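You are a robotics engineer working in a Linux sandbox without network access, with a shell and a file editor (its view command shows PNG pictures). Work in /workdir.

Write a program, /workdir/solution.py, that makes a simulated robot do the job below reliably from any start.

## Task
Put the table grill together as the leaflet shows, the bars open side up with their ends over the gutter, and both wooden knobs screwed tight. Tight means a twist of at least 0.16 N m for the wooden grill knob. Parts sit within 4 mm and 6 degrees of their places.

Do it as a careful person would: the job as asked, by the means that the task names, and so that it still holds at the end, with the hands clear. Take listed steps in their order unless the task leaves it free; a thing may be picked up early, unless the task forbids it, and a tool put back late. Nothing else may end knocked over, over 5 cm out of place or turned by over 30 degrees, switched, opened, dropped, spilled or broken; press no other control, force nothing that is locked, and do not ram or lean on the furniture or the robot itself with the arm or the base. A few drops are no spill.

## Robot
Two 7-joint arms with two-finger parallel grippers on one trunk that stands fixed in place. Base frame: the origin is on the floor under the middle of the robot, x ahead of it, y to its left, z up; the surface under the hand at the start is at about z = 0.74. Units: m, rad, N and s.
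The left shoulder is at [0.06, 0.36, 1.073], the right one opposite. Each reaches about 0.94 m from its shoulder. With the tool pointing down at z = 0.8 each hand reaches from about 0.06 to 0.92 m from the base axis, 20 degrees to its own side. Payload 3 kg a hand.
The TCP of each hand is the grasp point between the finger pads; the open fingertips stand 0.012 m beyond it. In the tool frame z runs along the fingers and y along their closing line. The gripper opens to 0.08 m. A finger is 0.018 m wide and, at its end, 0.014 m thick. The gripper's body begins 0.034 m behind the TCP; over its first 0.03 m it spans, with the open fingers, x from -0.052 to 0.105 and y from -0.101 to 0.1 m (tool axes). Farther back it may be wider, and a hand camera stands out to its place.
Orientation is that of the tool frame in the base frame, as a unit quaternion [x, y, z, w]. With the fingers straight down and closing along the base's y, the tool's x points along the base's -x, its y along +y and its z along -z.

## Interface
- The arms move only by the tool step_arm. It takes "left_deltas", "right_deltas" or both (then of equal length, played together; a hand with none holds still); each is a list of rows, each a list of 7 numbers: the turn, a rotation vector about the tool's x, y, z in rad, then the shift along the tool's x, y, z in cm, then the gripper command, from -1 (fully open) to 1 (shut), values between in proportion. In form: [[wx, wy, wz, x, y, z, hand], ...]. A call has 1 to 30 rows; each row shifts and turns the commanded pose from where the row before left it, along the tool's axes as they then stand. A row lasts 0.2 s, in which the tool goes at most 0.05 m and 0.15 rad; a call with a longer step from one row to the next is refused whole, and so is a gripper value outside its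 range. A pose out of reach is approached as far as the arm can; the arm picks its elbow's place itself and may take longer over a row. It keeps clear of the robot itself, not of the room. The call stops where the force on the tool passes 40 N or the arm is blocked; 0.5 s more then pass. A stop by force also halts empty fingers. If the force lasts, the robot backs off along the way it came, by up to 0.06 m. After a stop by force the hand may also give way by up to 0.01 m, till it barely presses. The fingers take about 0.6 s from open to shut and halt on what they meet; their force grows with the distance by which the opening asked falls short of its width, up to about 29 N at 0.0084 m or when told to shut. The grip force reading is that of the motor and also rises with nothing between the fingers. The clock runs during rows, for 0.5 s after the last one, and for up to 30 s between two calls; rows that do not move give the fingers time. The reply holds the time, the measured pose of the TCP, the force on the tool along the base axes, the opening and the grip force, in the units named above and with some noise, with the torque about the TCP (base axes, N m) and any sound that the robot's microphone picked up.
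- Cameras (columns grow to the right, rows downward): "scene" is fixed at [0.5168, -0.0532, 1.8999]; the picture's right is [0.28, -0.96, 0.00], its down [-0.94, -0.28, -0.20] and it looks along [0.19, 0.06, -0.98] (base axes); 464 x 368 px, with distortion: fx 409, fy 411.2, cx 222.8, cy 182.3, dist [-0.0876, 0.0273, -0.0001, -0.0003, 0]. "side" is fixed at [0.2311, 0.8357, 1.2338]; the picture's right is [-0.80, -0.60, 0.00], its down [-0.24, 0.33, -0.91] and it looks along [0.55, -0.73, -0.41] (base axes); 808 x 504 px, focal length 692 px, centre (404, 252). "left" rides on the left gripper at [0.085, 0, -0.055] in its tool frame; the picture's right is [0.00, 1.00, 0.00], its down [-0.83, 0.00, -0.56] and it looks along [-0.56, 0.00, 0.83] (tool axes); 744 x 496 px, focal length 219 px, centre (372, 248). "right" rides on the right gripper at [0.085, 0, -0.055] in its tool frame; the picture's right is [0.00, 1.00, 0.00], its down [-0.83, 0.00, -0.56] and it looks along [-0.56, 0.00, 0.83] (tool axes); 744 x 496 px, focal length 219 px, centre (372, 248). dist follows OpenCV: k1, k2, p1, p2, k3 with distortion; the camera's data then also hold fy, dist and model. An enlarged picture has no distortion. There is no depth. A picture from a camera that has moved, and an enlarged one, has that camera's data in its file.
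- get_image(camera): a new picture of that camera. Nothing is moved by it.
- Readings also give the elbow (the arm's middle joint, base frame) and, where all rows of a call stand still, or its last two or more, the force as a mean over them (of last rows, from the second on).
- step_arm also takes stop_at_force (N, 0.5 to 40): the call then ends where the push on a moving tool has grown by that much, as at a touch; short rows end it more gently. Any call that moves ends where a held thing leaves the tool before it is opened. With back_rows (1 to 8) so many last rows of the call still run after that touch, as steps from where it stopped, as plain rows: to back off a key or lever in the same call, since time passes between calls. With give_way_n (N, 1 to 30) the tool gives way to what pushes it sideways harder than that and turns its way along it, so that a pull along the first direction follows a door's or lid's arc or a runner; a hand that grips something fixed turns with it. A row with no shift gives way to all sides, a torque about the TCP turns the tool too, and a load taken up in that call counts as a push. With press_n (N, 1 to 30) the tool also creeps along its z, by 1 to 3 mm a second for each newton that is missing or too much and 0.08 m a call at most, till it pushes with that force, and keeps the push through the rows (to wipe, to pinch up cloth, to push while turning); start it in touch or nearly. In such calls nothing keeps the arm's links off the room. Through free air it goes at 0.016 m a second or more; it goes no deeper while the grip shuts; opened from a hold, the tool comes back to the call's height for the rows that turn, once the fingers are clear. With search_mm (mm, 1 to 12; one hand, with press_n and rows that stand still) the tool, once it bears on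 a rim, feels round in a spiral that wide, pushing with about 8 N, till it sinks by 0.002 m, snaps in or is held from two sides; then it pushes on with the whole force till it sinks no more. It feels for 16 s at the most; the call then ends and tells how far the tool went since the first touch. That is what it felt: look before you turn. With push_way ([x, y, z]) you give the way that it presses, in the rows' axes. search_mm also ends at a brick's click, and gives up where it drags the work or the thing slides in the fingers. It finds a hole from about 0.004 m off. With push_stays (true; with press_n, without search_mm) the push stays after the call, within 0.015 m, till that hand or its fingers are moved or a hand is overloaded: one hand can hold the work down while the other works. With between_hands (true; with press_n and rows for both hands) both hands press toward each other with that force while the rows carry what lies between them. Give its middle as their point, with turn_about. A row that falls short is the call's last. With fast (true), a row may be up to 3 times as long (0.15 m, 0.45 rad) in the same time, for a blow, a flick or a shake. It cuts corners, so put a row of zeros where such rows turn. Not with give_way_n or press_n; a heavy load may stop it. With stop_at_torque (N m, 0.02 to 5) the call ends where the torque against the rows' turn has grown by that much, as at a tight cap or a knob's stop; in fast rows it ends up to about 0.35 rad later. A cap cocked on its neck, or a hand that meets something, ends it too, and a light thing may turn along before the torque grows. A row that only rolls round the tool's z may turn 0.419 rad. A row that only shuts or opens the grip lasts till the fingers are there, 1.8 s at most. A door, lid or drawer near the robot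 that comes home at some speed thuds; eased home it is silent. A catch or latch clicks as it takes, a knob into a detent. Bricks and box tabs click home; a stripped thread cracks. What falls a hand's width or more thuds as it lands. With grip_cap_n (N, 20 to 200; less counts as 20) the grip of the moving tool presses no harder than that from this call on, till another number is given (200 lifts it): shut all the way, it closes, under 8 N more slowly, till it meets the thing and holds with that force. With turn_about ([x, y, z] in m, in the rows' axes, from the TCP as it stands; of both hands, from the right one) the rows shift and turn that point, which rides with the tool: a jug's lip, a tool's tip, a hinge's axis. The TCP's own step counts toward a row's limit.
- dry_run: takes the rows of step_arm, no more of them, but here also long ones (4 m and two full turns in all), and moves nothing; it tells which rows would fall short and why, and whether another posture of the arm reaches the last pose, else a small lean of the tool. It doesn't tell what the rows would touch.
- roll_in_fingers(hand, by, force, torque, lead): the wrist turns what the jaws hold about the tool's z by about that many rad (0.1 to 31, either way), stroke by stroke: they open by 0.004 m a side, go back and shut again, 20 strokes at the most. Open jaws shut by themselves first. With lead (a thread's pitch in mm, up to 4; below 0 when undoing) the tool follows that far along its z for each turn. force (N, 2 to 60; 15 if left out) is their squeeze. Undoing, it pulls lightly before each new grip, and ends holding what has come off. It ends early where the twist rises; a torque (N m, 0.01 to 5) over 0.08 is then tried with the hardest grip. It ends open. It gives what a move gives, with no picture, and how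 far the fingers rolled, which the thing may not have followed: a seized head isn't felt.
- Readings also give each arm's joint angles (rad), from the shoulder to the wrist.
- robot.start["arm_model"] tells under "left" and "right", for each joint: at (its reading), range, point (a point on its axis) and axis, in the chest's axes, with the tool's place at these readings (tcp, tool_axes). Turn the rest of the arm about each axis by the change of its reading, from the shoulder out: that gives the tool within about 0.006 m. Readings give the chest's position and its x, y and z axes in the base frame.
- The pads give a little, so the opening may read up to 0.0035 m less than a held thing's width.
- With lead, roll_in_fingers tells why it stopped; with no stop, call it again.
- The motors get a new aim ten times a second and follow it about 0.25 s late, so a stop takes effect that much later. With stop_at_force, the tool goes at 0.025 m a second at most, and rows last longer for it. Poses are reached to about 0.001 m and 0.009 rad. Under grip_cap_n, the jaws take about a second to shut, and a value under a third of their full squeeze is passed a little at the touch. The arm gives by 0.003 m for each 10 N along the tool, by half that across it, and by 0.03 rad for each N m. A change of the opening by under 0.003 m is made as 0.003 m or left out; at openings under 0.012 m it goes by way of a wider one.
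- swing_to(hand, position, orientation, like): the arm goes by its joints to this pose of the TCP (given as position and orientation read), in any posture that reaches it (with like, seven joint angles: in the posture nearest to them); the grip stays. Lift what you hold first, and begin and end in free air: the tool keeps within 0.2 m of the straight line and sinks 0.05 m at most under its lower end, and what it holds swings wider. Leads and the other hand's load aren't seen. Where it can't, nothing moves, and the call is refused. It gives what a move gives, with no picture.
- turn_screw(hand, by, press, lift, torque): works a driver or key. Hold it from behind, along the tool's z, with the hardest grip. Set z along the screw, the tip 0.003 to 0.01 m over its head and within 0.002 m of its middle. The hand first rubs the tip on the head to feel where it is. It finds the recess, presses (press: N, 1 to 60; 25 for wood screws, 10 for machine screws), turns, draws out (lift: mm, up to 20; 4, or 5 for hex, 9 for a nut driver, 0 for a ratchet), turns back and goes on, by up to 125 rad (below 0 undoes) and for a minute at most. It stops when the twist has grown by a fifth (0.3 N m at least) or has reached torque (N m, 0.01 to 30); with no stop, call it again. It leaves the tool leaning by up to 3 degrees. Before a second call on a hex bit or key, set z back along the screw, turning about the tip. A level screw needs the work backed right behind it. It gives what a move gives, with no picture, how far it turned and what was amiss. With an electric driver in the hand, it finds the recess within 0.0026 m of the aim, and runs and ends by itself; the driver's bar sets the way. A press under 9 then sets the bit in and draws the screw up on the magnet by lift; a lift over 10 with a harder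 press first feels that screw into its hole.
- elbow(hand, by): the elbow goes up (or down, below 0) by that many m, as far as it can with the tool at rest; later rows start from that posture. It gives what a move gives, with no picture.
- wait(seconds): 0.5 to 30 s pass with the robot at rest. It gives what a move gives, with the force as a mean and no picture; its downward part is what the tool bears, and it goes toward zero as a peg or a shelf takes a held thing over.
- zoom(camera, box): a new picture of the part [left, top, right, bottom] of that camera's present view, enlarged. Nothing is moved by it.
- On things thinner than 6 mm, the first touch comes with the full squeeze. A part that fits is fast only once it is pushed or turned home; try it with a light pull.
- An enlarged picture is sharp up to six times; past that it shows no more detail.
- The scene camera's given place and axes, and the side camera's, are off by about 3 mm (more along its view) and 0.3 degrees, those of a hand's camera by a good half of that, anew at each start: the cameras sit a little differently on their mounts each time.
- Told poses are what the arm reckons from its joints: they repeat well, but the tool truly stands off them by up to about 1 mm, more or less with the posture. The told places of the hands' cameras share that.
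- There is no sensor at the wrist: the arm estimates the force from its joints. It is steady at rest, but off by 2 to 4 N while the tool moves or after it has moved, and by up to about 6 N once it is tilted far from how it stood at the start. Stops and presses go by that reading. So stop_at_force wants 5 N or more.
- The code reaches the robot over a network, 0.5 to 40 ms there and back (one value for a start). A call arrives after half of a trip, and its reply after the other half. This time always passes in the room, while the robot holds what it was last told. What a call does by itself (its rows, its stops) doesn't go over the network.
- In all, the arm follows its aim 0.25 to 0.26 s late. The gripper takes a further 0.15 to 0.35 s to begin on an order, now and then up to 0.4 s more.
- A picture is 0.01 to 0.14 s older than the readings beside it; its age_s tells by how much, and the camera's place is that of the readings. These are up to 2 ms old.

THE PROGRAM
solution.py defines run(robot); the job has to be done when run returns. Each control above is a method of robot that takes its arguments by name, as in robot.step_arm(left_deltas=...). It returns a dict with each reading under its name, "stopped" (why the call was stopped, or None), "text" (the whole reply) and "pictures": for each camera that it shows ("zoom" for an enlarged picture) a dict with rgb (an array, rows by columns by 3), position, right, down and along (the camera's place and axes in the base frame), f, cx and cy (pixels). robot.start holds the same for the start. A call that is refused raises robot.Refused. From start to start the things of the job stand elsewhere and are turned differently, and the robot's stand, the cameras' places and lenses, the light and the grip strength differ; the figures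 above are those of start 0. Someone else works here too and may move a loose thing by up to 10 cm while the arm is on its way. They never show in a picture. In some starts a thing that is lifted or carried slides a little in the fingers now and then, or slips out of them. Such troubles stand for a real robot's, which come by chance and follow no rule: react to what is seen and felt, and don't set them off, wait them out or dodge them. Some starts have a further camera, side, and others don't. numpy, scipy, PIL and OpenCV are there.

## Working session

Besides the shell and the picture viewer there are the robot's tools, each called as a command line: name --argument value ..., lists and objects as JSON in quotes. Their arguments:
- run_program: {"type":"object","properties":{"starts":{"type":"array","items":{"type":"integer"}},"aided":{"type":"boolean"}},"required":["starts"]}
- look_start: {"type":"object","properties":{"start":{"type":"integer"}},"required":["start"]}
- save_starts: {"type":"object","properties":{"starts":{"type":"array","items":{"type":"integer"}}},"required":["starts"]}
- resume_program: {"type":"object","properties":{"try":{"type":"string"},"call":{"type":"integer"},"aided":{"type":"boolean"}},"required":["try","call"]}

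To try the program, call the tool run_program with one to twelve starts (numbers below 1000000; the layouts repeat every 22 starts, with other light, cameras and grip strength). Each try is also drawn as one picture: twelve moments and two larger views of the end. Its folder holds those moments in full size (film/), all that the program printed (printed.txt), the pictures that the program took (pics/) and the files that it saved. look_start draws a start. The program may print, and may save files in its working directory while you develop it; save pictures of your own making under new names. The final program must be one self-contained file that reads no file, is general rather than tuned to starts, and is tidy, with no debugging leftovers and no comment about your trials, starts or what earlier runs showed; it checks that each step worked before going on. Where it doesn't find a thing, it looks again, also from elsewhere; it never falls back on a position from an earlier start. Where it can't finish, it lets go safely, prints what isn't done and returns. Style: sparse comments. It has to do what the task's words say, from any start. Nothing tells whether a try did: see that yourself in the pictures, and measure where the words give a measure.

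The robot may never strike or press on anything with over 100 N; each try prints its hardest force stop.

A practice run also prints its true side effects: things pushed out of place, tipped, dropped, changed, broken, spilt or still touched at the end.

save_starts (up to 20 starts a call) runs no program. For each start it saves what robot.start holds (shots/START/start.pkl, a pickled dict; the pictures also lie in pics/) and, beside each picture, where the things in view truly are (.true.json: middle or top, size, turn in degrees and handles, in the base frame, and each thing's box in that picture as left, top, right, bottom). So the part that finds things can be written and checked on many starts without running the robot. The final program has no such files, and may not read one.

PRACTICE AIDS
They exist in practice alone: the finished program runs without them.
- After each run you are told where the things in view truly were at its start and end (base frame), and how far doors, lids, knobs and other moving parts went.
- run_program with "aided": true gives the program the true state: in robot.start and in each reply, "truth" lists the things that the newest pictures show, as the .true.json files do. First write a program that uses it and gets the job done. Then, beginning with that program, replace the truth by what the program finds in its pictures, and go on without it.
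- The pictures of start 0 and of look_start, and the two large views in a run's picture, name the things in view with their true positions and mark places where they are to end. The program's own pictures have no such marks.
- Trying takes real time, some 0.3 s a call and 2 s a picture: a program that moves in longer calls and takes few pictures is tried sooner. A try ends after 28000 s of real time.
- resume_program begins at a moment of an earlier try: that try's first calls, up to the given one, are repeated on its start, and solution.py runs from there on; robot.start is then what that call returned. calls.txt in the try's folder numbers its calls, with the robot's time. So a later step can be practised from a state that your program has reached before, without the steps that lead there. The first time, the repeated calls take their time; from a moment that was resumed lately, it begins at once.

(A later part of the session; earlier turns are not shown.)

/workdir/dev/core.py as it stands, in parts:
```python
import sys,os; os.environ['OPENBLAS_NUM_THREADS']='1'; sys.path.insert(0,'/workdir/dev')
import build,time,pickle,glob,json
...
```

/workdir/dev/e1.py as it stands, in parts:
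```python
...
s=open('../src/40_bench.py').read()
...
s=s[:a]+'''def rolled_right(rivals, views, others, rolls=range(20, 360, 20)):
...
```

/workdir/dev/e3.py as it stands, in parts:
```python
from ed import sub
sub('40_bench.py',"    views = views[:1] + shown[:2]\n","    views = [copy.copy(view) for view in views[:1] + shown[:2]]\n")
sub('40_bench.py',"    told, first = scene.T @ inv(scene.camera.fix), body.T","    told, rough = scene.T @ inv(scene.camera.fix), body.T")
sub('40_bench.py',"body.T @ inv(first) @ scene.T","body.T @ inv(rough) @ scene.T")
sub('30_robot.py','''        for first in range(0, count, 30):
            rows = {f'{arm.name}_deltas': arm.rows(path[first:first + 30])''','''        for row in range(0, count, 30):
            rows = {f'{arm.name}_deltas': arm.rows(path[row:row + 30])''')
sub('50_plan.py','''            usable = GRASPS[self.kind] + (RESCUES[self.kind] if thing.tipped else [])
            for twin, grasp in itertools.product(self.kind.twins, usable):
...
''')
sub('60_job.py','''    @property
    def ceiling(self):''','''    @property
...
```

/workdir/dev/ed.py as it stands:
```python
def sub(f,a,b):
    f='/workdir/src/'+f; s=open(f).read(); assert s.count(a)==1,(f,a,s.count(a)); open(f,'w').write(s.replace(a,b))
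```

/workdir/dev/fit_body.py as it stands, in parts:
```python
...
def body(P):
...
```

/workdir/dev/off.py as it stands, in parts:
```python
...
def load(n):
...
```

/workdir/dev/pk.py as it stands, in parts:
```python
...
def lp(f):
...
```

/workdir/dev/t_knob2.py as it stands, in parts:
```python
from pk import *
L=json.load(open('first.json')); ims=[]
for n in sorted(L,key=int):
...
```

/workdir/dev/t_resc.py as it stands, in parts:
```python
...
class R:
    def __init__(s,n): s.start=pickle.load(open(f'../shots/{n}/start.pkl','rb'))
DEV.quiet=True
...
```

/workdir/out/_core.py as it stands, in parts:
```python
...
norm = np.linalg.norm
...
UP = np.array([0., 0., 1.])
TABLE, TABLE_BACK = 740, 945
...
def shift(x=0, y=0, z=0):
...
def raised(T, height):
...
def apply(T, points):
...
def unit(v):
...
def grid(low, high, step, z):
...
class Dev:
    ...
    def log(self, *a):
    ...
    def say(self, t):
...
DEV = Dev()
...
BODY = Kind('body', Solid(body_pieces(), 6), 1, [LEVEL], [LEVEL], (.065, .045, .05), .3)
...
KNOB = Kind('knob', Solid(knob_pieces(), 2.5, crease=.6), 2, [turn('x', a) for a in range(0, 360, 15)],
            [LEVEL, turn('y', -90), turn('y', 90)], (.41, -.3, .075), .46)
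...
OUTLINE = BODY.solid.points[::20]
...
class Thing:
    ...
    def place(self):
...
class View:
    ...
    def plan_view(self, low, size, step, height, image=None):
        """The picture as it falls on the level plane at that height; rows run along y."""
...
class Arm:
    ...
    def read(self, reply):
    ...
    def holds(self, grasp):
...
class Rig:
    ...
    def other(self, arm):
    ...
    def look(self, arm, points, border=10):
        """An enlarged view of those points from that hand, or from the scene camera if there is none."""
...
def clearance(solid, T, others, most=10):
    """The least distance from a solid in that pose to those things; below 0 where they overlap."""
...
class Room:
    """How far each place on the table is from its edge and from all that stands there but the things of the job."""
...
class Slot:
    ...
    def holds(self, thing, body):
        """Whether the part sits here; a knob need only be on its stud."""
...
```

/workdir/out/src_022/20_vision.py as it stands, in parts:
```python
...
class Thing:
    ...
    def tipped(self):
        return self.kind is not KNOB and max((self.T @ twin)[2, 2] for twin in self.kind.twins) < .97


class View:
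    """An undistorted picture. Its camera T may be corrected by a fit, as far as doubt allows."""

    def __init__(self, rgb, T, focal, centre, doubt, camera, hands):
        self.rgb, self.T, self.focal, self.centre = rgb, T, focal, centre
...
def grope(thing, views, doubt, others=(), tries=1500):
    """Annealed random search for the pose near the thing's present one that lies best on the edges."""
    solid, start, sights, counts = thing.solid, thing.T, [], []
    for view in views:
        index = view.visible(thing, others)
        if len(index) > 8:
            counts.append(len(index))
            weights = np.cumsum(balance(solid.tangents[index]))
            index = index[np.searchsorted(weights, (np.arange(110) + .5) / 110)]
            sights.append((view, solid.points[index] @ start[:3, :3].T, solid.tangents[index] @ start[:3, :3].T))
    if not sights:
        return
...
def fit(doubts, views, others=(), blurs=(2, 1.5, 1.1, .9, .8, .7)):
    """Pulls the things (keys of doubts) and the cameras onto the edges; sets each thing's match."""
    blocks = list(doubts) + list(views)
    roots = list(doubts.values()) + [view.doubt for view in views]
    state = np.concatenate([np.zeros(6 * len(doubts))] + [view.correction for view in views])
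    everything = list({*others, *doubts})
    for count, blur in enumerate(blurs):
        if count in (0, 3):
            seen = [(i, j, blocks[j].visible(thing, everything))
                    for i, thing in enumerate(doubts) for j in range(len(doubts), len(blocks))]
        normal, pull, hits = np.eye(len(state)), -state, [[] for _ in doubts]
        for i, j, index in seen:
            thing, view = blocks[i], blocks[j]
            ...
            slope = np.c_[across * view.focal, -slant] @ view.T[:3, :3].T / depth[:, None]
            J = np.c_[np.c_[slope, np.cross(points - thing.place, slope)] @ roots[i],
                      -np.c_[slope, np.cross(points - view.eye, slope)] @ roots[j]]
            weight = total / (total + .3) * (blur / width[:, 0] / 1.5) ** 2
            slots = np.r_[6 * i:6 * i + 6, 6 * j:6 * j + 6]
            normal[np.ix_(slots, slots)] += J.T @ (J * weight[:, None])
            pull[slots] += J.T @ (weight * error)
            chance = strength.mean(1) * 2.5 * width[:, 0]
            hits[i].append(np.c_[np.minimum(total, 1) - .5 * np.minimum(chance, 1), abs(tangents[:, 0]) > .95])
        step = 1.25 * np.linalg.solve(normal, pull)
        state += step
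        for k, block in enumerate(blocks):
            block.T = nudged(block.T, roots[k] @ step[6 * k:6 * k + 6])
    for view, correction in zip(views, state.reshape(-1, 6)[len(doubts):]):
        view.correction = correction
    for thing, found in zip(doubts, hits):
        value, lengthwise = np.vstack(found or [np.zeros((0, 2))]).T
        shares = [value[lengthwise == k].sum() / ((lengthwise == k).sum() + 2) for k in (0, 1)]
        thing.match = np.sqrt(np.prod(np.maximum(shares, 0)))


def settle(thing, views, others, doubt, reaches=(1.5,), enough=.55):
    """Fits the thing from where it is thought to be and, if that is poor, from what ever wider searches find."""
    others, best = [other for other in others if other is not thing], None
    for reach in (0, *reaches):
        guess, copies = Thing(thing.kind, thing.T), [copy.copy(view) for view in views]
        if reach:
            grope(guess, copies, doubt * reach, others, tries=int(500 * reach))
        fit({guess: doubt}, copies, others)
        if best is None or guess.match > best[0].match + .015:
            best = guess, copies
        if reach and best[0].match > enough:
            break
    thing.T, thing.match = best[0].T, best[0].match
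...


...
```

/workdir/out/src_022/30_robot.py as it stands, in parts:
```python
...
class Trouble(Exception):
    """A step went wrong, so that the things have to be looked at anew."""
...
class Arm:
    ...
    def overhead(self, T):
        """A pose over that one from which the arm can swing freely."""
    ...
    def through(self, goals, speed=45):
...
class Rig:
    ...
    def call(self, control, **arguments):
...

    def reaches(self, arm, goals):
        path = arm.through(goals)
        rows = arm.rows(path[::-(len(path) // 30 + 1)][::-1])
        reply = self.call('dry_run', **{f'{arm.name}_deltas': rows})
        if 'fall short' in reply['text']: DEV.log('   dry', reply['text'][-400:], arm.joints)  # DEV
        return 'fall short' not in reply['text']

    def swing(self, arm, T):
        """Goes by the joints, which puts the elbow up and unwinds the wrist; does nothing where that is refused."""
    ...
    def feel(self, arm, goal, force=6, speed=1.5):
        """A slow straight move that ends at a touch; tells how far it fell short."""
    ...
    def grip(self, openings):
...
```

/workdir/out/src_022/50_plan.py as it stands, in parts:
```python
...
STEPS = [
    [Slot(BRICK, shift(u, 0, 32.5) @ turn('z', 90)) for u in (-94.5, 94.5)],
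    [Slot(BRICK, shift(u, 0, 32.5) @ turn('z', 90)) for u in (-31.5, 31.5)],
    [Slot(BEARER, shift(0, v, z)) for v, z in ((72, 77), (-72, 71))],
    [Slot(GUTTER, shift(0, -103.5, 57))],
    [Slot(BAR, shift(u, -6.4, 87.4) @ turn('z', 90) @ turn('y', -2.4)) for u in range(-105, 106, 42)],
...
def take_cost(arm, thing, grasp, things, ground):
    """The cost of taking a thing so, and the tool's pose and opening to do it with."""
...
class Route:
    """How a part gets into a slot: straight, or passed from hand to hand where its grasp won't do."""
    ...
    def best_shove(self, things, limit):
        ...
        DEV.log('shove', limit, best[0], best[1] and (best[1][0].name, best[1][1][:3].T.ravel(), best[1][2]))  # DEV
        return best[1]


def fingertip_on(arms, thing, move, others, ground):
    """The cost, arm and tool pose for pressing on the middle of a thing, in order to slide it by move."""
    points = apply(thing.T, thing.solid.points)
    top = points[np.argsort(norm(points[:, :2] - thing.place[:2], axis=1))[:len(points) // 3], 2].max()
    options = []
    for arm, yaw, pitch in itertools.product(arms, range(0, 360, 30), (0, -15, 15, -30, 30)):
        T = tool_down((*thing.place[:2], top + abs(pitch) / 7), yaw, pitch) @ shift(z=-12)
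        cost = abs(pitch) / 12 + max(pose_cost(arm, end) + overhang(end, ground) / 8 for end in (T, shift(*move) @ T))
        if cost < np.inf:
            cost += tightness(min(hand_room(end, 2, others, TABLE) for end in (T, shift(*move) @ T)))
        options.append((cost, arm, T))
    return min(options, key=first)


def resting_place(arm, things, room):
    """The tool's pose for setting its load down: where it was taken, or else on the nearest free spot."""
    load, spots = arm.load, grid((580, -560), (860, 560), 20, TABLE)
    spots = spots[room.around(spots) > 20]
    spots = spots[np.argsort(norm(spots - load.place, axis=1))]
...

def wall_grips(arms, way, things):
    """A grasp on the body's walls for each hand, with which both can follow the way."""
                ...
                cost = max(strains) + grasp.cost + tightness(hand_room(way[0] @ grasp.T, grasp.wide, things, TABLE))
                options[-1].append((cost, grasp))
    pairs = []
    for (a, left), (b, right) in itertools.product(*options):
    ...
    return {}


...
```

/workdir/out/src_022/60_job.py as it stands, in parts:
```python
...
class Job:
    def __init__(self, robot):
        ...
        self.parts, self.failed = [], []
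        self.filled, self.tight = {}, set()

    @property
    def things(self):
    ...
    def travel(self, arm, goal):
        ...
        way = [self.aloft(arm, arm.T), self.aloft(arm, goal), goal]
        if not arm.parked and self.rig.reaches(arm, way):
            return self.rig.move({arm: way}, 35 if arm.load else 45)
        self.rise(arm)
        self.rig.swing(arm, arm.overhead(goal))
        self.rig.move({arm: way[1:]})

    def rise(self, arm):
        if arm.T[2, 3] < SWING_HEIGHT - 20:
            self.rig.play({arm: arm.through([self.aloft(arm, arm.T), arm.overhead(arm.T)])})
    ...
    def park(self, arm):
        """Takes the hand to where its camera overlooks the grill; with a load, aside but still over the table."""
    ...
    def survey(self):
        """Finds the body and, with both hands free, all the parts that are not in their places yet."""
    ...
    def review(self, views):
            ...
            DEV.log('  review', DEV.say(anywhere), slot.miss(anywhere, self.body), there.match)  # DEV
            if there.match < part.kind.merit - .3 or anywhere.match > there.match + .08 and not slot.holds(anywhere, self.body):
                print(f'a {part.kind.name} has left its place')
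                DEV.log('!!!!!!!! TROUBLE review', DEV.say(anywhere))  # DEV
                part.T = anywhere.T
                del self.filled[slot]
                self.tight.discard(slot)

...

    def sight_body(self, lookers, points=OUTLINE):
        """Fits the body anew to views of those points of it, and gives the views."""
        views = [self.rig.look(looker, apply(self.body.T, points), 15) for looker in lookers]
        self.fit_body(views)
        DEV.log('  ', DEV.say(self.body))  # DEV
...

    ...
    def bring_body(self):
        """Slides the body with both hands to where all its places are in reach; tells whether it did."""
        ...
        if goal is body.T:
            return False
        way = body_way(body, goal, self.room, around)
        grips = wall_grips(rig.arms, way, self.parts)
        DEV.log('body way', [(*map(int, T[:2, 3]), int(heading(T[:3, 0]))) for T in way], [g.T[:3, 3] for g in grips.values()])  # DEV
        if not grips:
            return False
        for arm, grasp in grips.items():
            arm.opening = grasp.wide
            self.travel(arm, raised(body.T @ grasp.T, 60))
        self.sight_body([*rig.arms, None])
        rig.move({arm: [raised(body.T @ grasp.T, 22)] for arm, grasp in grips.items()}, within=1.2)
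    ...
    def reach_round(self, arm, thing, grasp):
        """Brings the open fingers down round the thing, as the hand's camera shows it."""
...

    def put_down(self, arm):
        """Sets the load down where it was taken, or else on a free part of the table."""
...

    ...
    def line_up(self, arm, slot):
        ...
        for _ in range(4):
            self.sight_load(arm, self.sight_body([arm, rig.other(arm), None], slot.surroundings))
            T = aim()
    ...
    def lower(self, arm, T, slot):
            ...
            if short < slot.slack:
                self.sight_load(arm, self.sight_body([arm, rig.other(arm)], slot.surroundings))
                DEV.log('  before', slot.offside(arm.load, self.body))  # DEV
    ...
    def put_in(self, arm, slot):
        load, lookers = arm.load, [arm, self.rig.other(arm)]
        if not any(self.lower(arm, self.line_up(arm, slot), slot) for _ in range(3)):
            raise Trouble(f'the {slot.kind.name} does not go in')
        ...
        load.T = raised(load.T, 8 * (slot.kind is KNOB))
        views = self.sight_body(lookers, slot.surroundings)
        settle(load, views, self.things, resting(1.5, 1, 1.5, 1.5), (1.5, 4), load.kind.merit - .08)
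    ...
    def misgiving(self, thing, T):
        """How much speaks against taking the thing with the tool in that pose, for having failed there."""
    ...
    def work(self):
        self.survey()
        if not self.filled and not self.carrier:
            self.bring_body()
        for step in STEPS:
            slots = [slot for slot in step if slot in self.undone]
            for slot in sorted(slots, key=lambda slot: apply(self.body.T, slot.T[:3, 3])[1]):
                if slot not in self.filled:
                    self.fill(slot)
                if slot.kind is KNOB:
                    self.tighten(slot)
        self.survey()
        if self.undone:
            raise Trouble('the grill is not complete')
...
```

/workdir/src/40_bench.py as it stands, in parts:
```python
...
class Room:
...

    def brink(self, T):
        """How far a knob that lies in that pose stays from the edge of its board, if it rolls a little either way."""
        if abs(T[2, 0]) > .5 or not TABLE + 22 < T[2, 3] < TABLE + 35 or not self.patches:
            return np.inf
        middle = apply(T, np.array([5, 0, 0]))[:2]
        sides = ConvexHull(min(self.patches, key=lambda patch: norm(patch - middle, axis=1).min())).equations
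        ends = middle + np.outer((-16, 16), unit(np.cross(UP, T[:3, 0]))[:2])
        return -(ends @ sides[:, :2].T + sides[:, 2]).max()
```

```bash
cd /workdir/dev; cat > /tmp/e.py <<'E'
import sys; sys.path.insert(0,'/workdir/dev')
from ed import sub
# --- securing knobs
sub('50_plan.py','''        return best[1]


def fingertip_on(''','''        return best[1]

    def best_retreat(self, knob):
        """A take of a knob and a shift that brings it well back from its board's edge: (arm, twin, grasp, shift)."""
        job, lying = self.job, knob.T
        others = [other for other in job.things if other is not knob]

        def risk(move):
            midway, end = (clearance(knob.solid, shift(*share * move) @ lying, others, 30) for share in (.5, 1))
            margins = np.array([job.room.brink(shift(*move) @ lying) - 18, end - 16, 2 * midway - 6])
            return np.exp(-margins / 7).sum() + norm(move) / 80

        takes = sorted(self.takes([knob]), key=first)
        for move in sorted(grid((-70, -70), (70, 70), 10, 0), key=risk)[:8]:
            for cost, arm, _, twin, grasp in takes:
                there = take_cost(arm, Thing(KNOB, shift(*move) @ lying @ twin), grasp, others, job.ground)[0]
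                if there < cost + 1 and move.any():
                    return arm, twin, grasp, move


def fingertip_on(''')
sub('60_job.py','''        self.filled, self.tight = {}, set()
''','''        self.filled, self.tight = {}, set()
        self.retreats = 0
''')
sub('60_job.py','''    def put_down(self, arm):''','''    def secure_knobs(self):
        """Moves lying knobs back from the edge of their board, off which they would roll at the first jolt."""
        while self.retreats < 4:
            brinks = [(self.room.brink(part.T), part) for part in self.loose if part.kind is KNOB]
            brink, knob = min(brinks + [(np.inf, None)], key=first)
            retreat = brink < 2 and Route(self, STEPS[-1][0]).best_retreat(knob)
            DEV.log('brinks', [b for b, _ in brinks], retreat and (knob.place, retreat[0].name, retreat[2].T[:3, 3], retreat[3]))  # DEV
            if not retreat:
                return
            self.retreats += 1
            arm, twin, grasp, move = retreat
            knob.T = knob.T @ twin
            self.reach_round(arm, knob, grasp)
            goal = shift(*move) @ arm.T
            self.rig.move({arm: [raised(arm.T, 5), raised(goal, 5)]}, 10)
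            self.rig.feel(arm, raised(goal, -.5), 5, 1)
            knob.T = shift(*move) @ knob.T
            self.rig.grip({arm: grasp.wide})
            self.rig.move({arm: [raised(arm.T, 60)]}, 15)
            self.survey()

    def put_down(self, arm):''')
sub('60_job.py','''        if not self.filled and not self.carrier:
            self.bring_body()
        for step in STEPS:
            slots = [slot for slot in step if slot in self.undone]
''','''        if not self.filled and not self.carrier:
            self.secure_knobs()
            self.bring_body()
        begun = len(self.undone)
        for step in STEPS:
            slots = [slot for slot in step if slot in self.undone]
            if step is STEPS[-1] and len(self.undone) < begun:
                self.survey()
                if self.undone != slots:
                    raise Trouble('the grill is not ready for its knobs')
''')
# --- arms meeting
sub('30_robot.py','''    def reaches(self, arm, goals):
        path = arm.through(goals)
        rows = arm.rows(path[::-(len(path) // 30 + 1)][::-1])
        reply = self.call('dry_run', **{f'{arm.name}_deltas': rows})
        if 'fall short' in reply['text']: DEV.log('   dry', reply['text'][-400:], arm.joints)  # DEV
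        return 'fall short' not in reply['text']
''','''    def shortfall(self, arm, goals):
        """Why the hand cannot go straight through those poses; empty if it can."""
        path = arm.through(goals)
        rows = arm.rows(path[::-(len(path) // 30 + 1)][::-1])
        reply = self.call('dry_run', **{f'{arm.name}_deltas': rows})
        if 'fall short' in reply['text']: DEV.log('   dry', reply['text'][-400:], arm.joints)  # DEV
        return reply['text'].partition('fall short')[2]
''')
sub('60_job.py','''        if not arm.parked and self.rig.reaches(arm, way):''','''        if not arm.parked and not self.rig.shortfall(arm, way):''')
sub('60_job.py','''        self.rig.swing(arm, arm.overhead(goal))
        self.rig.move({arm: way[1:]})
''','''        self.rig.swing(arm, arm.overhead(goal))
        if 'other arm' in self.rig.shortfall(arm, way[1:]):
            raise Trouble('the other arm is in the way')
        self.rig.move({arm: way[1:]})
''')
sub('60_job.py','''        grips = wall_grips(rig.arms, way, self.parts)
''','''        grips = wall_grips(rig.arms, way, self.parts, functools.partial(self.misgiving, body))
''')
sub('60_job.py','''            return False
        for arm, grasp in grips.items():
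            arm.opening = grasp.wide
''','''            return False
        # These count only for as long as the body stays where it is.
        self.failed += [(body.place, body.T @ grasp.T) for grasp in grips.values()]
        self.park(rig.right)
        for arm, grasp in grips.items():
            arm.opening = grasp.wide
''')
sub('50_plan.py','def wall_grips(arms, way, things):','def wall_grips(arms, way, things, misgiving):')
sub('50_plan.py','''                options[-1].append((cost, grasp))
''','''                options[-1].append((cost + misgiving(way[0] @ grasp.T), grasp))
''')
E
python3 /tmp/e.py; grep -n "reaches" ../src/*.py | grep -v '"""'; cat > t_knob3.py <<'E'
from pk import *
class R:
    def __init__(s,n): s.start=pickle.load(open(f'../shots/{n}/start.pkl','rb'))
L=json.load(open('first.json')); ims=[]
for n in sorted(L,key=int):
    V,T,O=lp(L[n][0]); sc=V[0]
    job=Job(R(n)); job.body=T[0]; job.parts=T[1:]; job.room=room=Room(sc,T)
    job.ground=ConvexHull(np.vstack([apply(t.T,t.solid.corners)[:,:2] for t in job.things])).equations
    K=[t for t in T if t.kind is KNOB]; c=np.mean([k.place for k in K],0); done=[]
    for _ in range(3):
        b,k=min([(room.brink(k.T),k) for k in K],key=first)
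        if b>2: break
        t0=time.time(); r=Route(job,STEPS[-1][0]).best_retreat(k)
        if not r: print(n,'NONE'); break
        k.T=shift(*r[3])@k.T; done.append(k)
        print(n,round(b),'->',round(room.brink(k.T)),r[0].name,r[2].T[:3,3],r[2].T[:3,2],r[3],round(clearance(k.solid,k.T,[t for t in T if t is not k],50)),'%.1fs'%(time.time()-t0))
    if done:
        im=sc.plan_view(c[:2]-(170,170),(340,340),1,767,sc.rgb); im=np.ascontiguousarray((255*(im[...,::-1]/255.)**.7).astype(np.uint8))
        for k in done: cv2.polylines(im,[cv2.convexHull((apply(k.T,k.solid.corners)[:,:2]-c[:2]+170).astype(np.int32))],True,(0,0,255),1)
        im=np.ascontiguousarray(im[::-1]); cv2.putText(im,n,(5,20),0,.7,(0,0,255),2); ims.append(im)
while len(ims)%4: ims.append(ims[0]*0)
cv2.imwrite('m.jpg',np.vstack([np.hstack(ims[i:i+4]) for i in range(0,len(ims),4)]))
E
python3 t_knob3.py
```

```text
../src/20_vision.py:250:def settle(thing, views, others, doubt, reaches=(1.5,), enough=.55):
../src/20_vision.py:253:    for reach in (0, *reaches):
0 0 -> 30 left [-17.  -0.   0.] [-0.  0. -1.] [30. 10.  0.] 27 1.3s
1 -8 -> 122 left [11.  0.  0.] [ 0.  0. -1.] [-50.   0.   0.] 50 0.8s
2 -16 -> 28 left [-20.11   0.     0.84] [ 0.26  0.   -0.97] [ 0. 50.  0.] 33 1.1s
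3 -8 -> 72 left [-17.  -0.   0.] [-0.  0. -1.] [-60.   0.   0.] 41 1.1s
3 -5 -> 25 left [-17.  -0.   0.] [-0.  0. -1.] [30.  0.  0.] 28 0.9s
6 -12 -> 81 left [-17.  -0.   0.] [-0.  0. -1.] [-40. -40.   0.] 50 0.8s
9 -4 -> 26 left [-17.  -0.   0.] [-0.  0. -1.] [30. 10.  0.] 26 1.0s
10 -8 -> 137 left [-20.11   0.     0.84] [ 0.26  0.   -0.97] [-50. -20.   0.] 50 1.1s
14 -27 -> 114 left [-17.  -0.   0.] [-0.  0. -1.] [-30.  10.   0.] 50 0.8s
15 -1 -> 29 left [12.  0.  2.] [-0.64  0.   -0.77] [30.  0.  0.] 33 1.0s
15 -1 -> 69 left [-17.  -0.   0.] [-0.  0. -1.] [-50.   0.   0.] 50 0.9s
16 -18 -> 87 left [-0. -0.  2.] [ 0.  0. -1.] [-50. -30.   0.] 50 1.5s
18 -11 -> 121 left [-17.  -0.   0.] [-0.  0. -1.] [-50.   0.   0.] 50 1.0s
21 -24 -> 124 left [-0.  0.  2.] [ 0. -0. -1.] [-50. -10.   0.] 46 1.5s
```

View /workdir/dev/m.jpg

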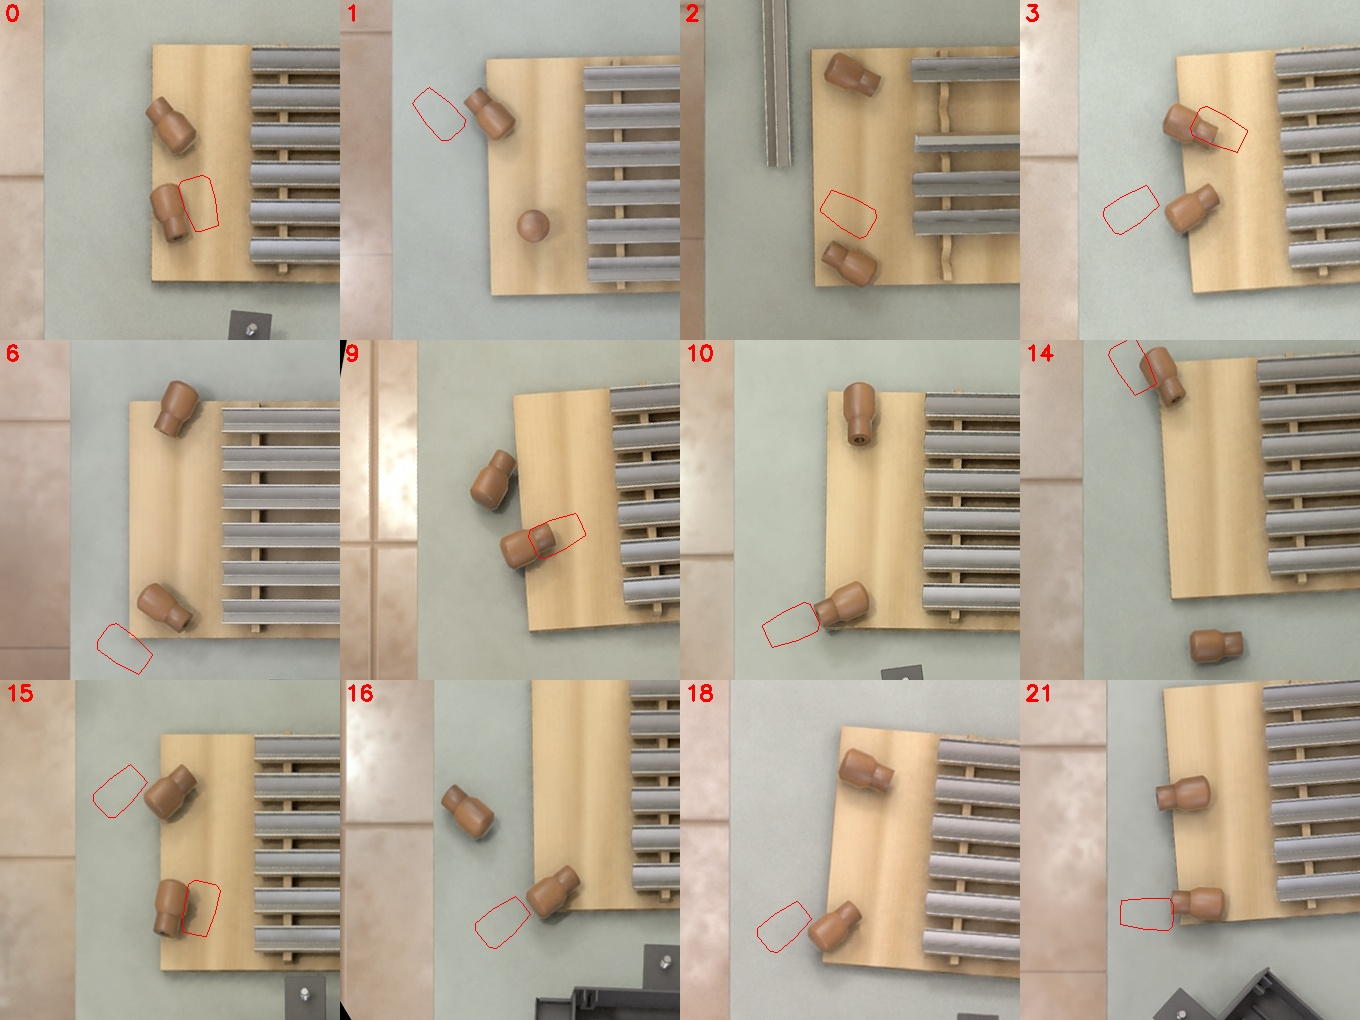

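```bash
cd /workdir/dev; cat > /tmp/e.py <<'E'
import sys; sys.path.insert(0,'/workdir/dev')
from ed import sub
sub('40_bench.py','''    def brink(self, T):
        """How far a knob that lies in that pose stays from the edge of its board, if it rolls a little either way."""
        if abs(T[2, 0]) > .5 or not TABLE + 22 < T[2, 3] < TABLE + 35 or not self.patches:
            return np.inf
        middle = apply(T, np.array([5, 0, 0]))[:2]
        sides = ConvexHull(min(self.patches, key=lambda patch: norm(patch - middle, axis=1).min())).equations
        ends = middle + np.outer((-16, 16), unit(np.cross(UP, T[:3, 0]))[:2])
        return -(ends @ sides[:, :2].T + sides[:, 2]).max()
''','''    def brink(self, knob, move=0):
        """How far a knob, shifted by move, stays from the edge of the board it lies on if it rolls a little."""
        if abs(knob.T[2, 0]) > .5 or not TABLE + 22 < knob.place[2] < TABLE + 35 or not self.patches:
            return np.inf
        sides = ConvexHull(min(self.patches, key=lambda patch: norm(patch - knob.place[:2], axis=1).min())).equations
        ends = apply(knob.T, np.array([5, 0, 0])) + move + np.outer((-16, 16), unit(np.cross(UP, knob.T[:3, 0])))
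        return -(ends[:, :2] @ sides[:, :2].T + sides[:, 2]).max()
''')
sub('50_plan.py','job.room.brink(shift(*move) @ lying)','job.room.brink(knob, move)')
sub('60_job.py','self.room.brink(part.T)','self.room.brink(part)')
E
python3 /tmp/e.py; sed -i 's/room.brink(k.T)/room.brink(k)/g' t_knob3.py; python3 t_knob3.py
```

```text
0 0 -> 30 left [-17.  -0.   0.] [-0.  0. -1.] [30. 10.  0.] 27 1.1s
1 -8 -> 32 left [11.  0.  0.] [ 0.  0. -1.] [ 40. -10.   0.] 29 0.8s
2 -16 -> 28 left [-20.11   0.     0.84] [ 0.26  0.   -0.97] [ 0. 50.  0.] 33 1.0s
3 -8 -> 22 left [-17.  -0.   0.] [-0.  0. -1.] [30.  0.  0.] 32 1.0s
3 -5 -> 25 left [-17.  -0.   0.] [-0.  0. -1.] [30.  0.  0.] 27 0.9s
6 -12 -> 27 left [-17.  -0.   0.] [-0.  0. -1.] [ 0. 50.  0.] 23 0.9s
9 -4 -> 26 left [-17.  -0.   0.] [-0.  0. -1.] [30. 10.  0.] 26 1.0s
10 -8 -> 31 left [-20.11   0.     0.84] [ 0.26  0.   -0.97] [20. 40.  0.] 32 0.9s
14 -27 -> 24 left [-17.  -0.   0.] [-0.  0. -1.] [ 40. -40.   0.] 27 0.7s
15 -1 -> 29 left [12.  0.  2.] [-0.64  0.   -0.77] [30.  0.  0.] 33 0.9s
15 -1 -> 29 left [-17.  -0.   0.] [-0.  0. -1.] [30. 10.  0.] 21 0.9s
16 -18 -> 25 right [11. -0.  0.] [-0.  0. -1.] [20. 40.  0.] 22 1.5s
18 -11 -> 20 left [-17.  -0.   0.] [-0.  0. -1.] [30. 20.  0.] 24 0.9s
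21 -24 -> 28 left [-0.  0.  2.] [ 0. -0. -1.] [20. 50.  0.] 29 1.3s
```

View /workdir/dev/m.jpg

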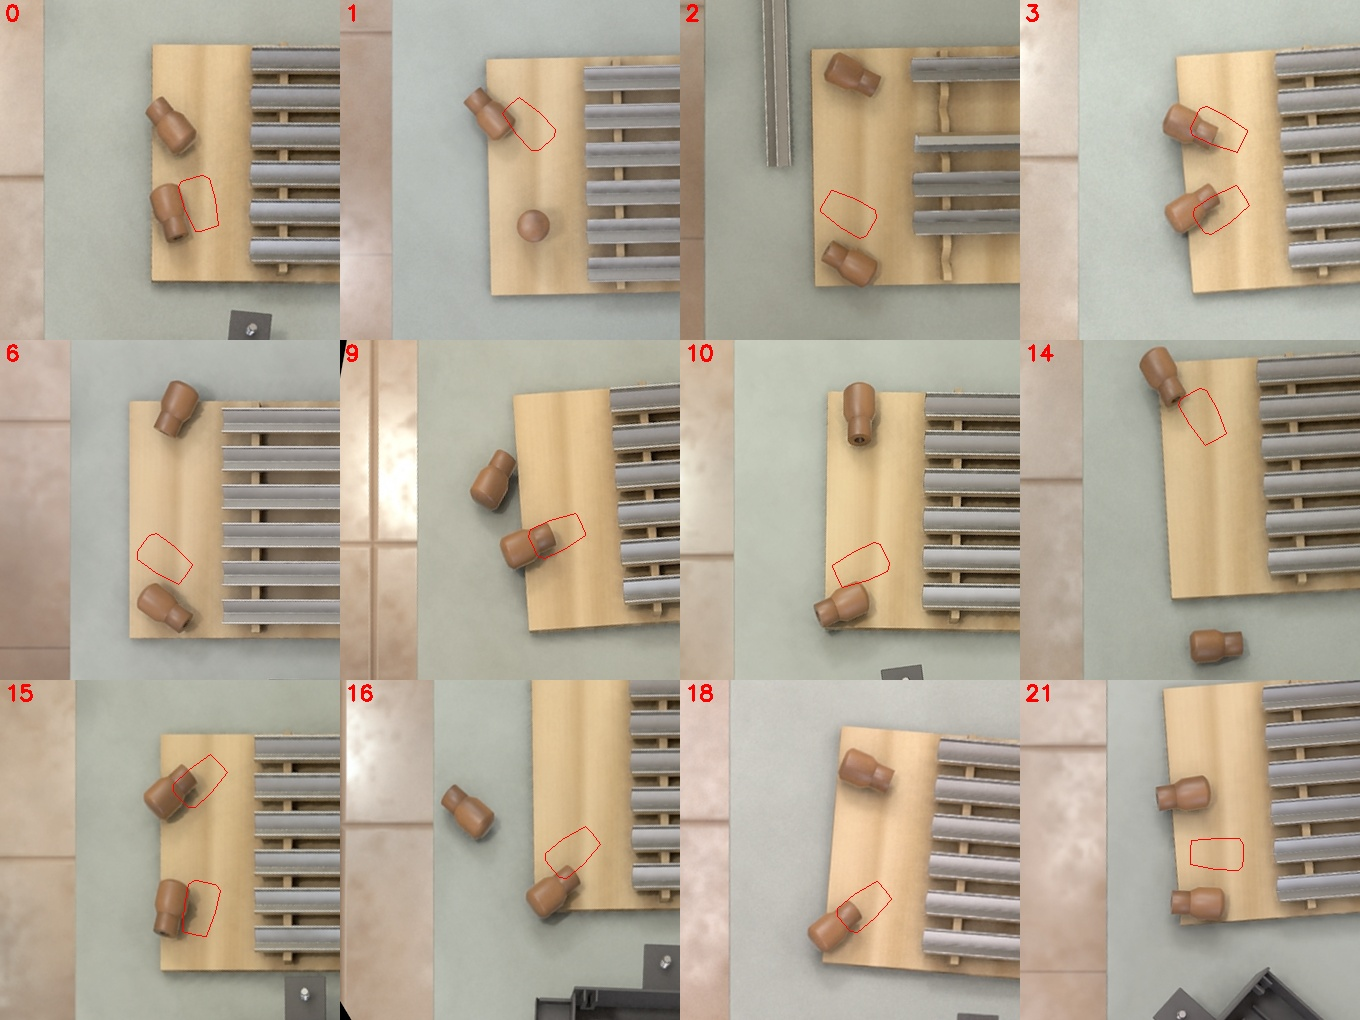

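```bash
cd /workdir/dev; cat > /tmp/e.py <<'E'
import sys; sys.path.insert(0,'/workdir/dev')
from ed import sub
sub('20_vision.py','''        return self.kind is not KNOB and max((self.T @ twin)[2, 2] for twin in self.kind.twins) < .97
''','''        return self.kind is not KNOB and max((self.T @ twin)[2, 2] for twin in self.kind.twins) < .97

    def freedom(self, doubt):
        """That doubt about its pose, less what no picture can tell: a knob's roll."""
        axis = np.r_[0, 0, 0, self.T[:3, 0]] * (self.kind is KNOB)
        return doubt - np.outer(axis, axis @ doubt)
''')
sub('20_vision.py','''    solid, start, sights, counts = thing.solid, thing.T, [], []
''','''    solid, start, doubt, sights, counts = thing.solid, thing.T, thing.freedom(doubt), [], []
''')
sub('20_vision.py','''    roots = list(doubts.values()) + [view.doubt for view in views]
''','''    roots = [thing.freedom(doubt) for thing, doubt in doubts.items()] + [view.doubt for view in views]
''')
sub('20_vision.py','''            hits[i].append(np.c_[np.minimum(total, 1) - .5 * np.minimum(chance, 1), abs(tangents[:, 0]) > .95])
''','''            detail = np.ones_like(depth) if thing.kind is BODY else view.focal / depth
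            hits[i].append(np.c_[np.minimum(total, 1) - .5 * np.minimum(chance, 1), abs(tangents[:, 0]) > .95, detail])
''')
sub('20_vision.py','''        value, lengthwise = np.vstack(found or [np.zeros((0, 2))]).T
        shares = [value[lengthwise == k].sum() / ((lengthwise == k).sum() + 2) for k in (0, 1)]
''','''        value, lengthwise, detail = np.vstack(found or [(0, 0, 1)]).T
        shares = [(value * detail)[lengthwise == k].sum() / (detail[lengthwise == k].sum() + 2 * detail.mean())
                  for k in (0, 1)]
''')
sub('20_vision.py','''guess.match > best[0].match + .015:''','''guess.match > best[0].match + (.04 if thing.kind is BODY else .015):''')
sub('60_job.py','''    def sight_body(self, lookers, points=OUTLINE):
        """Fits the body anew to views of those points of it, and gives the views."""
        views = [self.rig.look(looker, apply(self.body.T, points), 15) for looker in lookers]
''','''    def sight_body(self, points=OUTLINE):
        """Fits the body anew to all three cameras' views of those points of it, and gives the views."""
        views = [self.rig.look(looker, apply(self.body.T, points), 15) for looker in (None, *self.rig.arms)]
''')
s=open('/workdir/src/60_job.py').read()
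s=s.replace('self.sight_body([*rig.arms, None])','self.sight_body()').replace('self.sight_body([arm, rig.other(arm), None], slot','self.sight_body(slot').replace('self.sight_body([arm, rig.other(arm)], slot','self.sight_body(slot').replace('self.sight_body(lookers, slot','self.sight_body(slot').replace('        load, lookers = arm.load, [arm, self.rig.other(arm)]\n','        load = arm.load\n')
open('/workdir/src/60_job.py','w').write(s)
sub('60_job.py','''            if there.match < part.kind.merit - .3 or anywhere.match > there.match + .08 and not slot.holds(anywhere, self.body):
                print(f'a {part.kind.name} has left its place')
                DEV.log('!!!!!!!! TROUBLE review', DEV.say(anywhere))  # DEV
                part.T = anywhere.T
''','''            best = anywhere if anywhere.match > there.match + .08 else there
            lost = best.match < part.kind.merit - .3
            if lost or best is anywhere and not slot.holds(best, self.body):
                print(f'a {part.kind.name} has left its place')
                DEV.log('!!!!!!!! TROUBLE review', DEV.say(anywhere))  # DEV
                part.T = anywhere.T
''')
E
python3 /tmp/e.py; grep -n "sight_body" ../src/60_job.py; cat t_find.py t_rev.py
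```

```text
168:    def sight_body(self, points=OUTLINE):
223:        self.sight_body()
238:        self.sight_body()
366:            self.sight_load(arm, self.sight_body(slot.surroundings))
385:                self.sight_load(arm, self.sight_body(slot.surroundings))
400:        views = self.sight_body(slot.surroundings)
427:        views = self.sight_body(slot.surroundings)
from pk import *
DEV.quiet=True; DEV.log=lambda *a: '-v' in sys.argv and print('   ',*map(DEV.fmt,a))
for f in [a for a in sys.argv[1:] if a[0]!='-']:
    V,T,O=lp(f); t0=time.time()
    known=[T[0]]+[t for t in T[1:] if (abs(apply(inv(T[0].T),t.place)[:2])<(180,120)).all() and t.place[2]>768]
    found=Search(V,known).run(()); tr=DEV.true_things()
    e=lambda t:min(norm(u.place-t.place) for u in tr if u.kind is t.kind)
    print(f[8:],'%.0fs'%(time.time()-t0),'|'.join('%s %s/%d %.2f e%.0f'%(k.name[:3],sum(e(t)<7 for t in found if t.kind is k),k.count,min([t.merit for t in found if t.kind is k and e(t)<7 and t not in known]+[9]),max([e(t) for t in found if t.kind is k]+[0])) for k in PARTS),[DEV.say(t) for t in found if t.tipped],flush=True)
from pk import *
DEV.quiet=True; DEV.log=lambda *a: '-v' in sys.argv and print('   ',*map(DEV.fmt,a))
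for f in [a for a in sys.argv[1:] if a[0]!='-']:
    V,T,O=lp(f); t0=time.time()
    job=Job.__new__(Job); job.rig=type('R',(),{'arms':[]})(); job.body=T[0]; job.parts=T[1:]; job.filled={}; job.tight=set()
    for step in STEPS:
        for slot in step:
            for t in T[1:]:
                if t.kind is slot.kind and slot.holds(t,T[0]): job.filled[slot]=t
    n=len(job.filled)
    if n<7: continue
    for v in V: v.doubt=spread(.2,.03)
    job.review([V[0]]+V[-2:])
    print(f[8:],n,len(job.filled),'%.0fs'%(time.time()-t0),flush=True)
```

```bash
cd /workdir/dev; cat > /tmp/e.py <<'E'
import sys; sys.path.insert(0,'/workdir/dev')
from ed import sub
sub('60_job.py','''            lost = best.match < part.kind.merit - .3
            if lost or best is anywhere and not slot.holds(best, self.body):
                print(f'a {part.kind.name} has left its place')
                DEV.log('!!!!!!!! TROUBLE review', DEV.say(anywhere))  # DEV
                part.T = anywhere.T
''','''            if best.match < part.kind.merit - .3 or not slot.holds(best, self.body):
                print(f'a {part.kind.name} has left its place')
                DEV.log('!!!!!!!! TROUBLE review', DEV.say(best))  # DEV
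                part.T = best.T
''')
E
python3 /tmp/e.py; F=$(python3 -c "
import json
L=json.load(open('first.json')); print(*[L[k][0] for k in sorted(L,key=int)])"); set -- $F; (python3 t_find.py ${@:1:11} > /tmp/a.txt 2>&1 &) ; sleep 3; python3 t_find.py ${@:12:11} > /tmp/b.txt 2>&1; sleep 20; cat /tmp/a.txt /tmp/b.txt
```

```text
016_start0/d027_survey.pkl 14s bri 4/4 0.76 e2|bea 2/2 0.65 e3|gut 1/1 0.50 e2|bar 6/6 0.59 e1|kno 2/2 0.67 e1 []
022_start23/d029_survey.pkl 45s bri 4/4 0.69 e2|bea 2/2 0.62 e1|gut 1/1 0.56 e1|bar 6/6 0.53 e3|kno 2/2 0.65 e2 []
020_start24/d030_survey.pkl 33s bri 4/4 9.00 e2|bea 2/2 9.00 e0|gut 1/1 9.00 e2|bar 6/6 0.54 e5|kno 2/2 0.57 e1 ['bar [816.18 465.55 771.61] yaw 1.1 pitch -0.3 roll 72.6 m 0.53 err[0.18 0.55 1.61] 0']
022_start25/d026_survey.pkl 47s bri 4/4 0.69 e2|bea 2/2 0.64 e2|gut 1/1 0.47 e2|bar 6/6 0.52 e4|kno 2/2 0.55 e3 []
018_start26/d027_survey.pkl 41s bri 4/4 0.71 e2|bea 2/2 0.64 e2|gut 1/1 0.51 e2|bar 5/6 0.56 e9|kno 2/2 0.58 e2 []
022_start27/d026_survey.pkl 15s bri 4/4 0.70 e2|bea 2/2 0.66 e2|gut 1/1 0.53 e2|bar 6/6 0.59 e2|kno 2/2 0.63 e1 []
016_start6/d027_survey.pkl 15s bri 4/4 0.76 e1|bea 2/2 0.67 e1|gut 1/1 0.61 e1|bar 6/6 0.63 e2|kno 2/2 0.66 e2 []
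018_start7/d027_survey.pkl 15s bri 4/4 0.65 e3|bea 2/2 0.68 e1|gut 1/1 0.51 e2|bar 6/6 0.58 e1|kno 2/2 0.69 e0 []
018_start30/d028_survey.pkl 18s bri 4/4 0.72 e2|bea 2/2 0.64 e2|gut 1/1 0.49 e2|bar 6/6 0.57 e2|kno 2/2 0.63 e1 []
022_start33/d027_survey.pkl 19s bri 4/4 0.71 e1|bea 2/2 0.69 e1|gut 1/1 0.58 e1|bar 6/6 0.59 e1|kno 2/2 0.65 e1 []
022_start34/d028_survey.pkl 14s bri 4/4 0.59 e2|bea 2/2 0.59 e2|gut 1/1 0.54 e1|bar 6/6 0.61 e3|kno 2/2 0.65 e1 []
016_start13/d027_survey.pkl 14s bri 4/4 0.62 e2|bea 2/2 0.66 e1|gut 1/1 0.53 e0|bar 6/6 0.61 e2|kno 2/2 0.67 e1 []
018_start14/d027_survey.pkl 14s bri 4/4 0.76 e2|bea 2/2 0.66 e2|gut 1/1 0.53 e1|bar 6/6 0.56 e1|kno 2/2 0.65 e1 []
016_start15/d029_survey.pkl 14s bri 4/4 0.72 e2|bea 2/2 0.66 e2|gut 1/1 0.52 e1|bar 6/6 0.58 e2|kno 2/2 0.70 e1 []
022_start38/d027_survey.pkl 19s bri 4/4 0.72 e1|bea 2/2 0.69 e1|gut 1/1 0.58 e1|bar 6/6 0.59 e1|kno 2/2 0.70 e1 []
022_start39/d029_survey.pkl 53s bri 4/4 0.71 e1|bea 2/2 0.70 e0|gut 1/1 0.65 e0|bar 5/6 0.52 e585|kno 2/2 0.60 e1 []
022_start40/d026_survey.pkl 14s bri 4/4 0.63 e2|bea 2/2 0.60 e1|gut 1/1 0.51 e1|bar 6/6 0.54 e4|kno 2/2 0.63 e1 []
022_start41/d030_survey.pkl 16s bri 4/4 0.66 e2|bea 2/2 0.68 e1|gut 1/1 0.58 e1|bar 6/6 0.60 e2|kno 2/2 0.71 e1 []
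022_start42/d027_survey.pkl 15s bri 4/4 0.63 e2|bea 2/2 0.67 e2|gut 1/1 0.52 e3|bar 6/6 0.56 e2|kno 2/2 0.62 e1 []
022_start43/d026_survey.pkl 41s bri 4/4 0.71 e2|bea 2/2 0.71 e1|gut 1/1 0.53 e1|bar 6/6 0.53 e4|kno 2/2 0.64 e1 []
```

```bash
cd /workdir/dev; tail -2 /tmp/a.txt; grep -A4 -m1 "parts" ../runs/022_start39/log.txt ../runs/018_start26/log.txt | cut -c1-220; python3 t_find.py -v ../runs/022_start39/d029_survey.pkl | cut -c1-260
```

```text
018_start30/d028_survey.pkl 18s bri 4/4 0.72 e2|bea 2/2 0.64 e2|gut 1/1 0.49 e2|bar 6/6 0.57 e2|kno 2/2 0.63 e1 []
022_start31/d028_survey.pkl 14s bri 4/4 0.69 e1|bea 2/2 0.58 e1|gut 1/1 0.55 e1|bar 6/6 0.60 e2|kno 2/2 0.68 e1 []
../runs/022_start39/log.txt:[29 25s]   parts (4 2 1 6 2) 
../runs/022_start39/log.txt-      bar [ 768.7 -339.1  781.2] yaw 0.5 pitch 0.6 roll 8.6 m 0.39 err[ -76.3 -579.1   15.2] 1
../runs/022_start39/log.txt-[29 25s] body way ((749 -7 -93) (680 -20 -90)) ([-141.5  -42.    78. ] [141.5  42.   78. ])
../runs/022_start39/log.txt-[36 60s]    body [749.9  -7.6 740.2] yaw -93.4 pitch -0.0 roll -0.0 m 0.47 err[-0.5  0.3  0.2] 0
../runs/022_start39/log.txt-[41 72s] slid None ((3.20 30.90 [ 5.1 -0.3 -1.6] (1.79 0.23)) (3.20 31.10 [4.4 5.2 2. ] (1.81 0.14)))
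--
../runs/018_start26/log.txt:[27 24s]   parts (4 2 1 6 2) 
../runs/018_start26/log.txt-      bar [585.4 322.3 756.3] yaw 80.4 pitch -0.4 roll 2.3 m 0.35 err[ 0.4 -4.7  8.3] 1
../runs/018_start26/log.txt-[27 24s] body way ((720 -125 -90) (630 -70 -90)) ([-141.5  -42.    78. ] [141.5  42.   78. ])
../runs/018_start26/log.txt-[34 60s]    body [ 720.2 -124.9  740.3] yaw -90.0 pitch 0.0 roll 0.1 m 0.44 err[0.7 0.1 0.3] 0
../runs/018_start26/log.txt-[39 73s] slid None ((3.10 35.00 [ 6.4 -2.8 -0.5] (2.84 0.41)) (3.10 34.70 [ 4.8 -3.1  0.1] (2.50 0.28)))
      weighed bar [ 765.82 -338.79  782.08] yaw 0.2 pitch 0.3 roll 7.1 m 0.37 err[ -79.18 -578.79   16.08] 0 0.52 -> bar [ 765.82 -339.18  781.09] yaw 0.5 pitch 0.7 roll 8.8 m 0.37 err[ -79.18 -579.18   15.09] 1 0.52
      weighed bar [844.25 354.43 767.38] yaw -179.9 pitch 0.5 roll 1.8 m 0.37 err[-0.75  0.43  1.38] 1 0.52 -> bar [844.25 354.43 767.38] yaw -179.9 pitch 0.5 roll 1.8 m 0.37 err[-0.75  0.43  1.38] 1 0.52
      weighed bar [844.15 316.42 769.66] yaw 179.8 pitch -0.3 roll -0.1 m 0.34 err[-0.85  0.42  3.66] 0 0.49 -> bar [844.58 316.34 770.16] yaw 179.8 pitch -1.7 roll -0.1 m 0.35 err[-0.42  0.34  4.16] 2 0.50
022_start39/d029_survey.pkl 37s bri 4/4 0.71 e1|bea 2/2 0.71 e0|gut 1/1 0.65 e0|bar 5/6 0.52 e585|kno 2/2 0.60 e1 []
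```

View /workdir/runs/022_start39/d029_survey.jpg

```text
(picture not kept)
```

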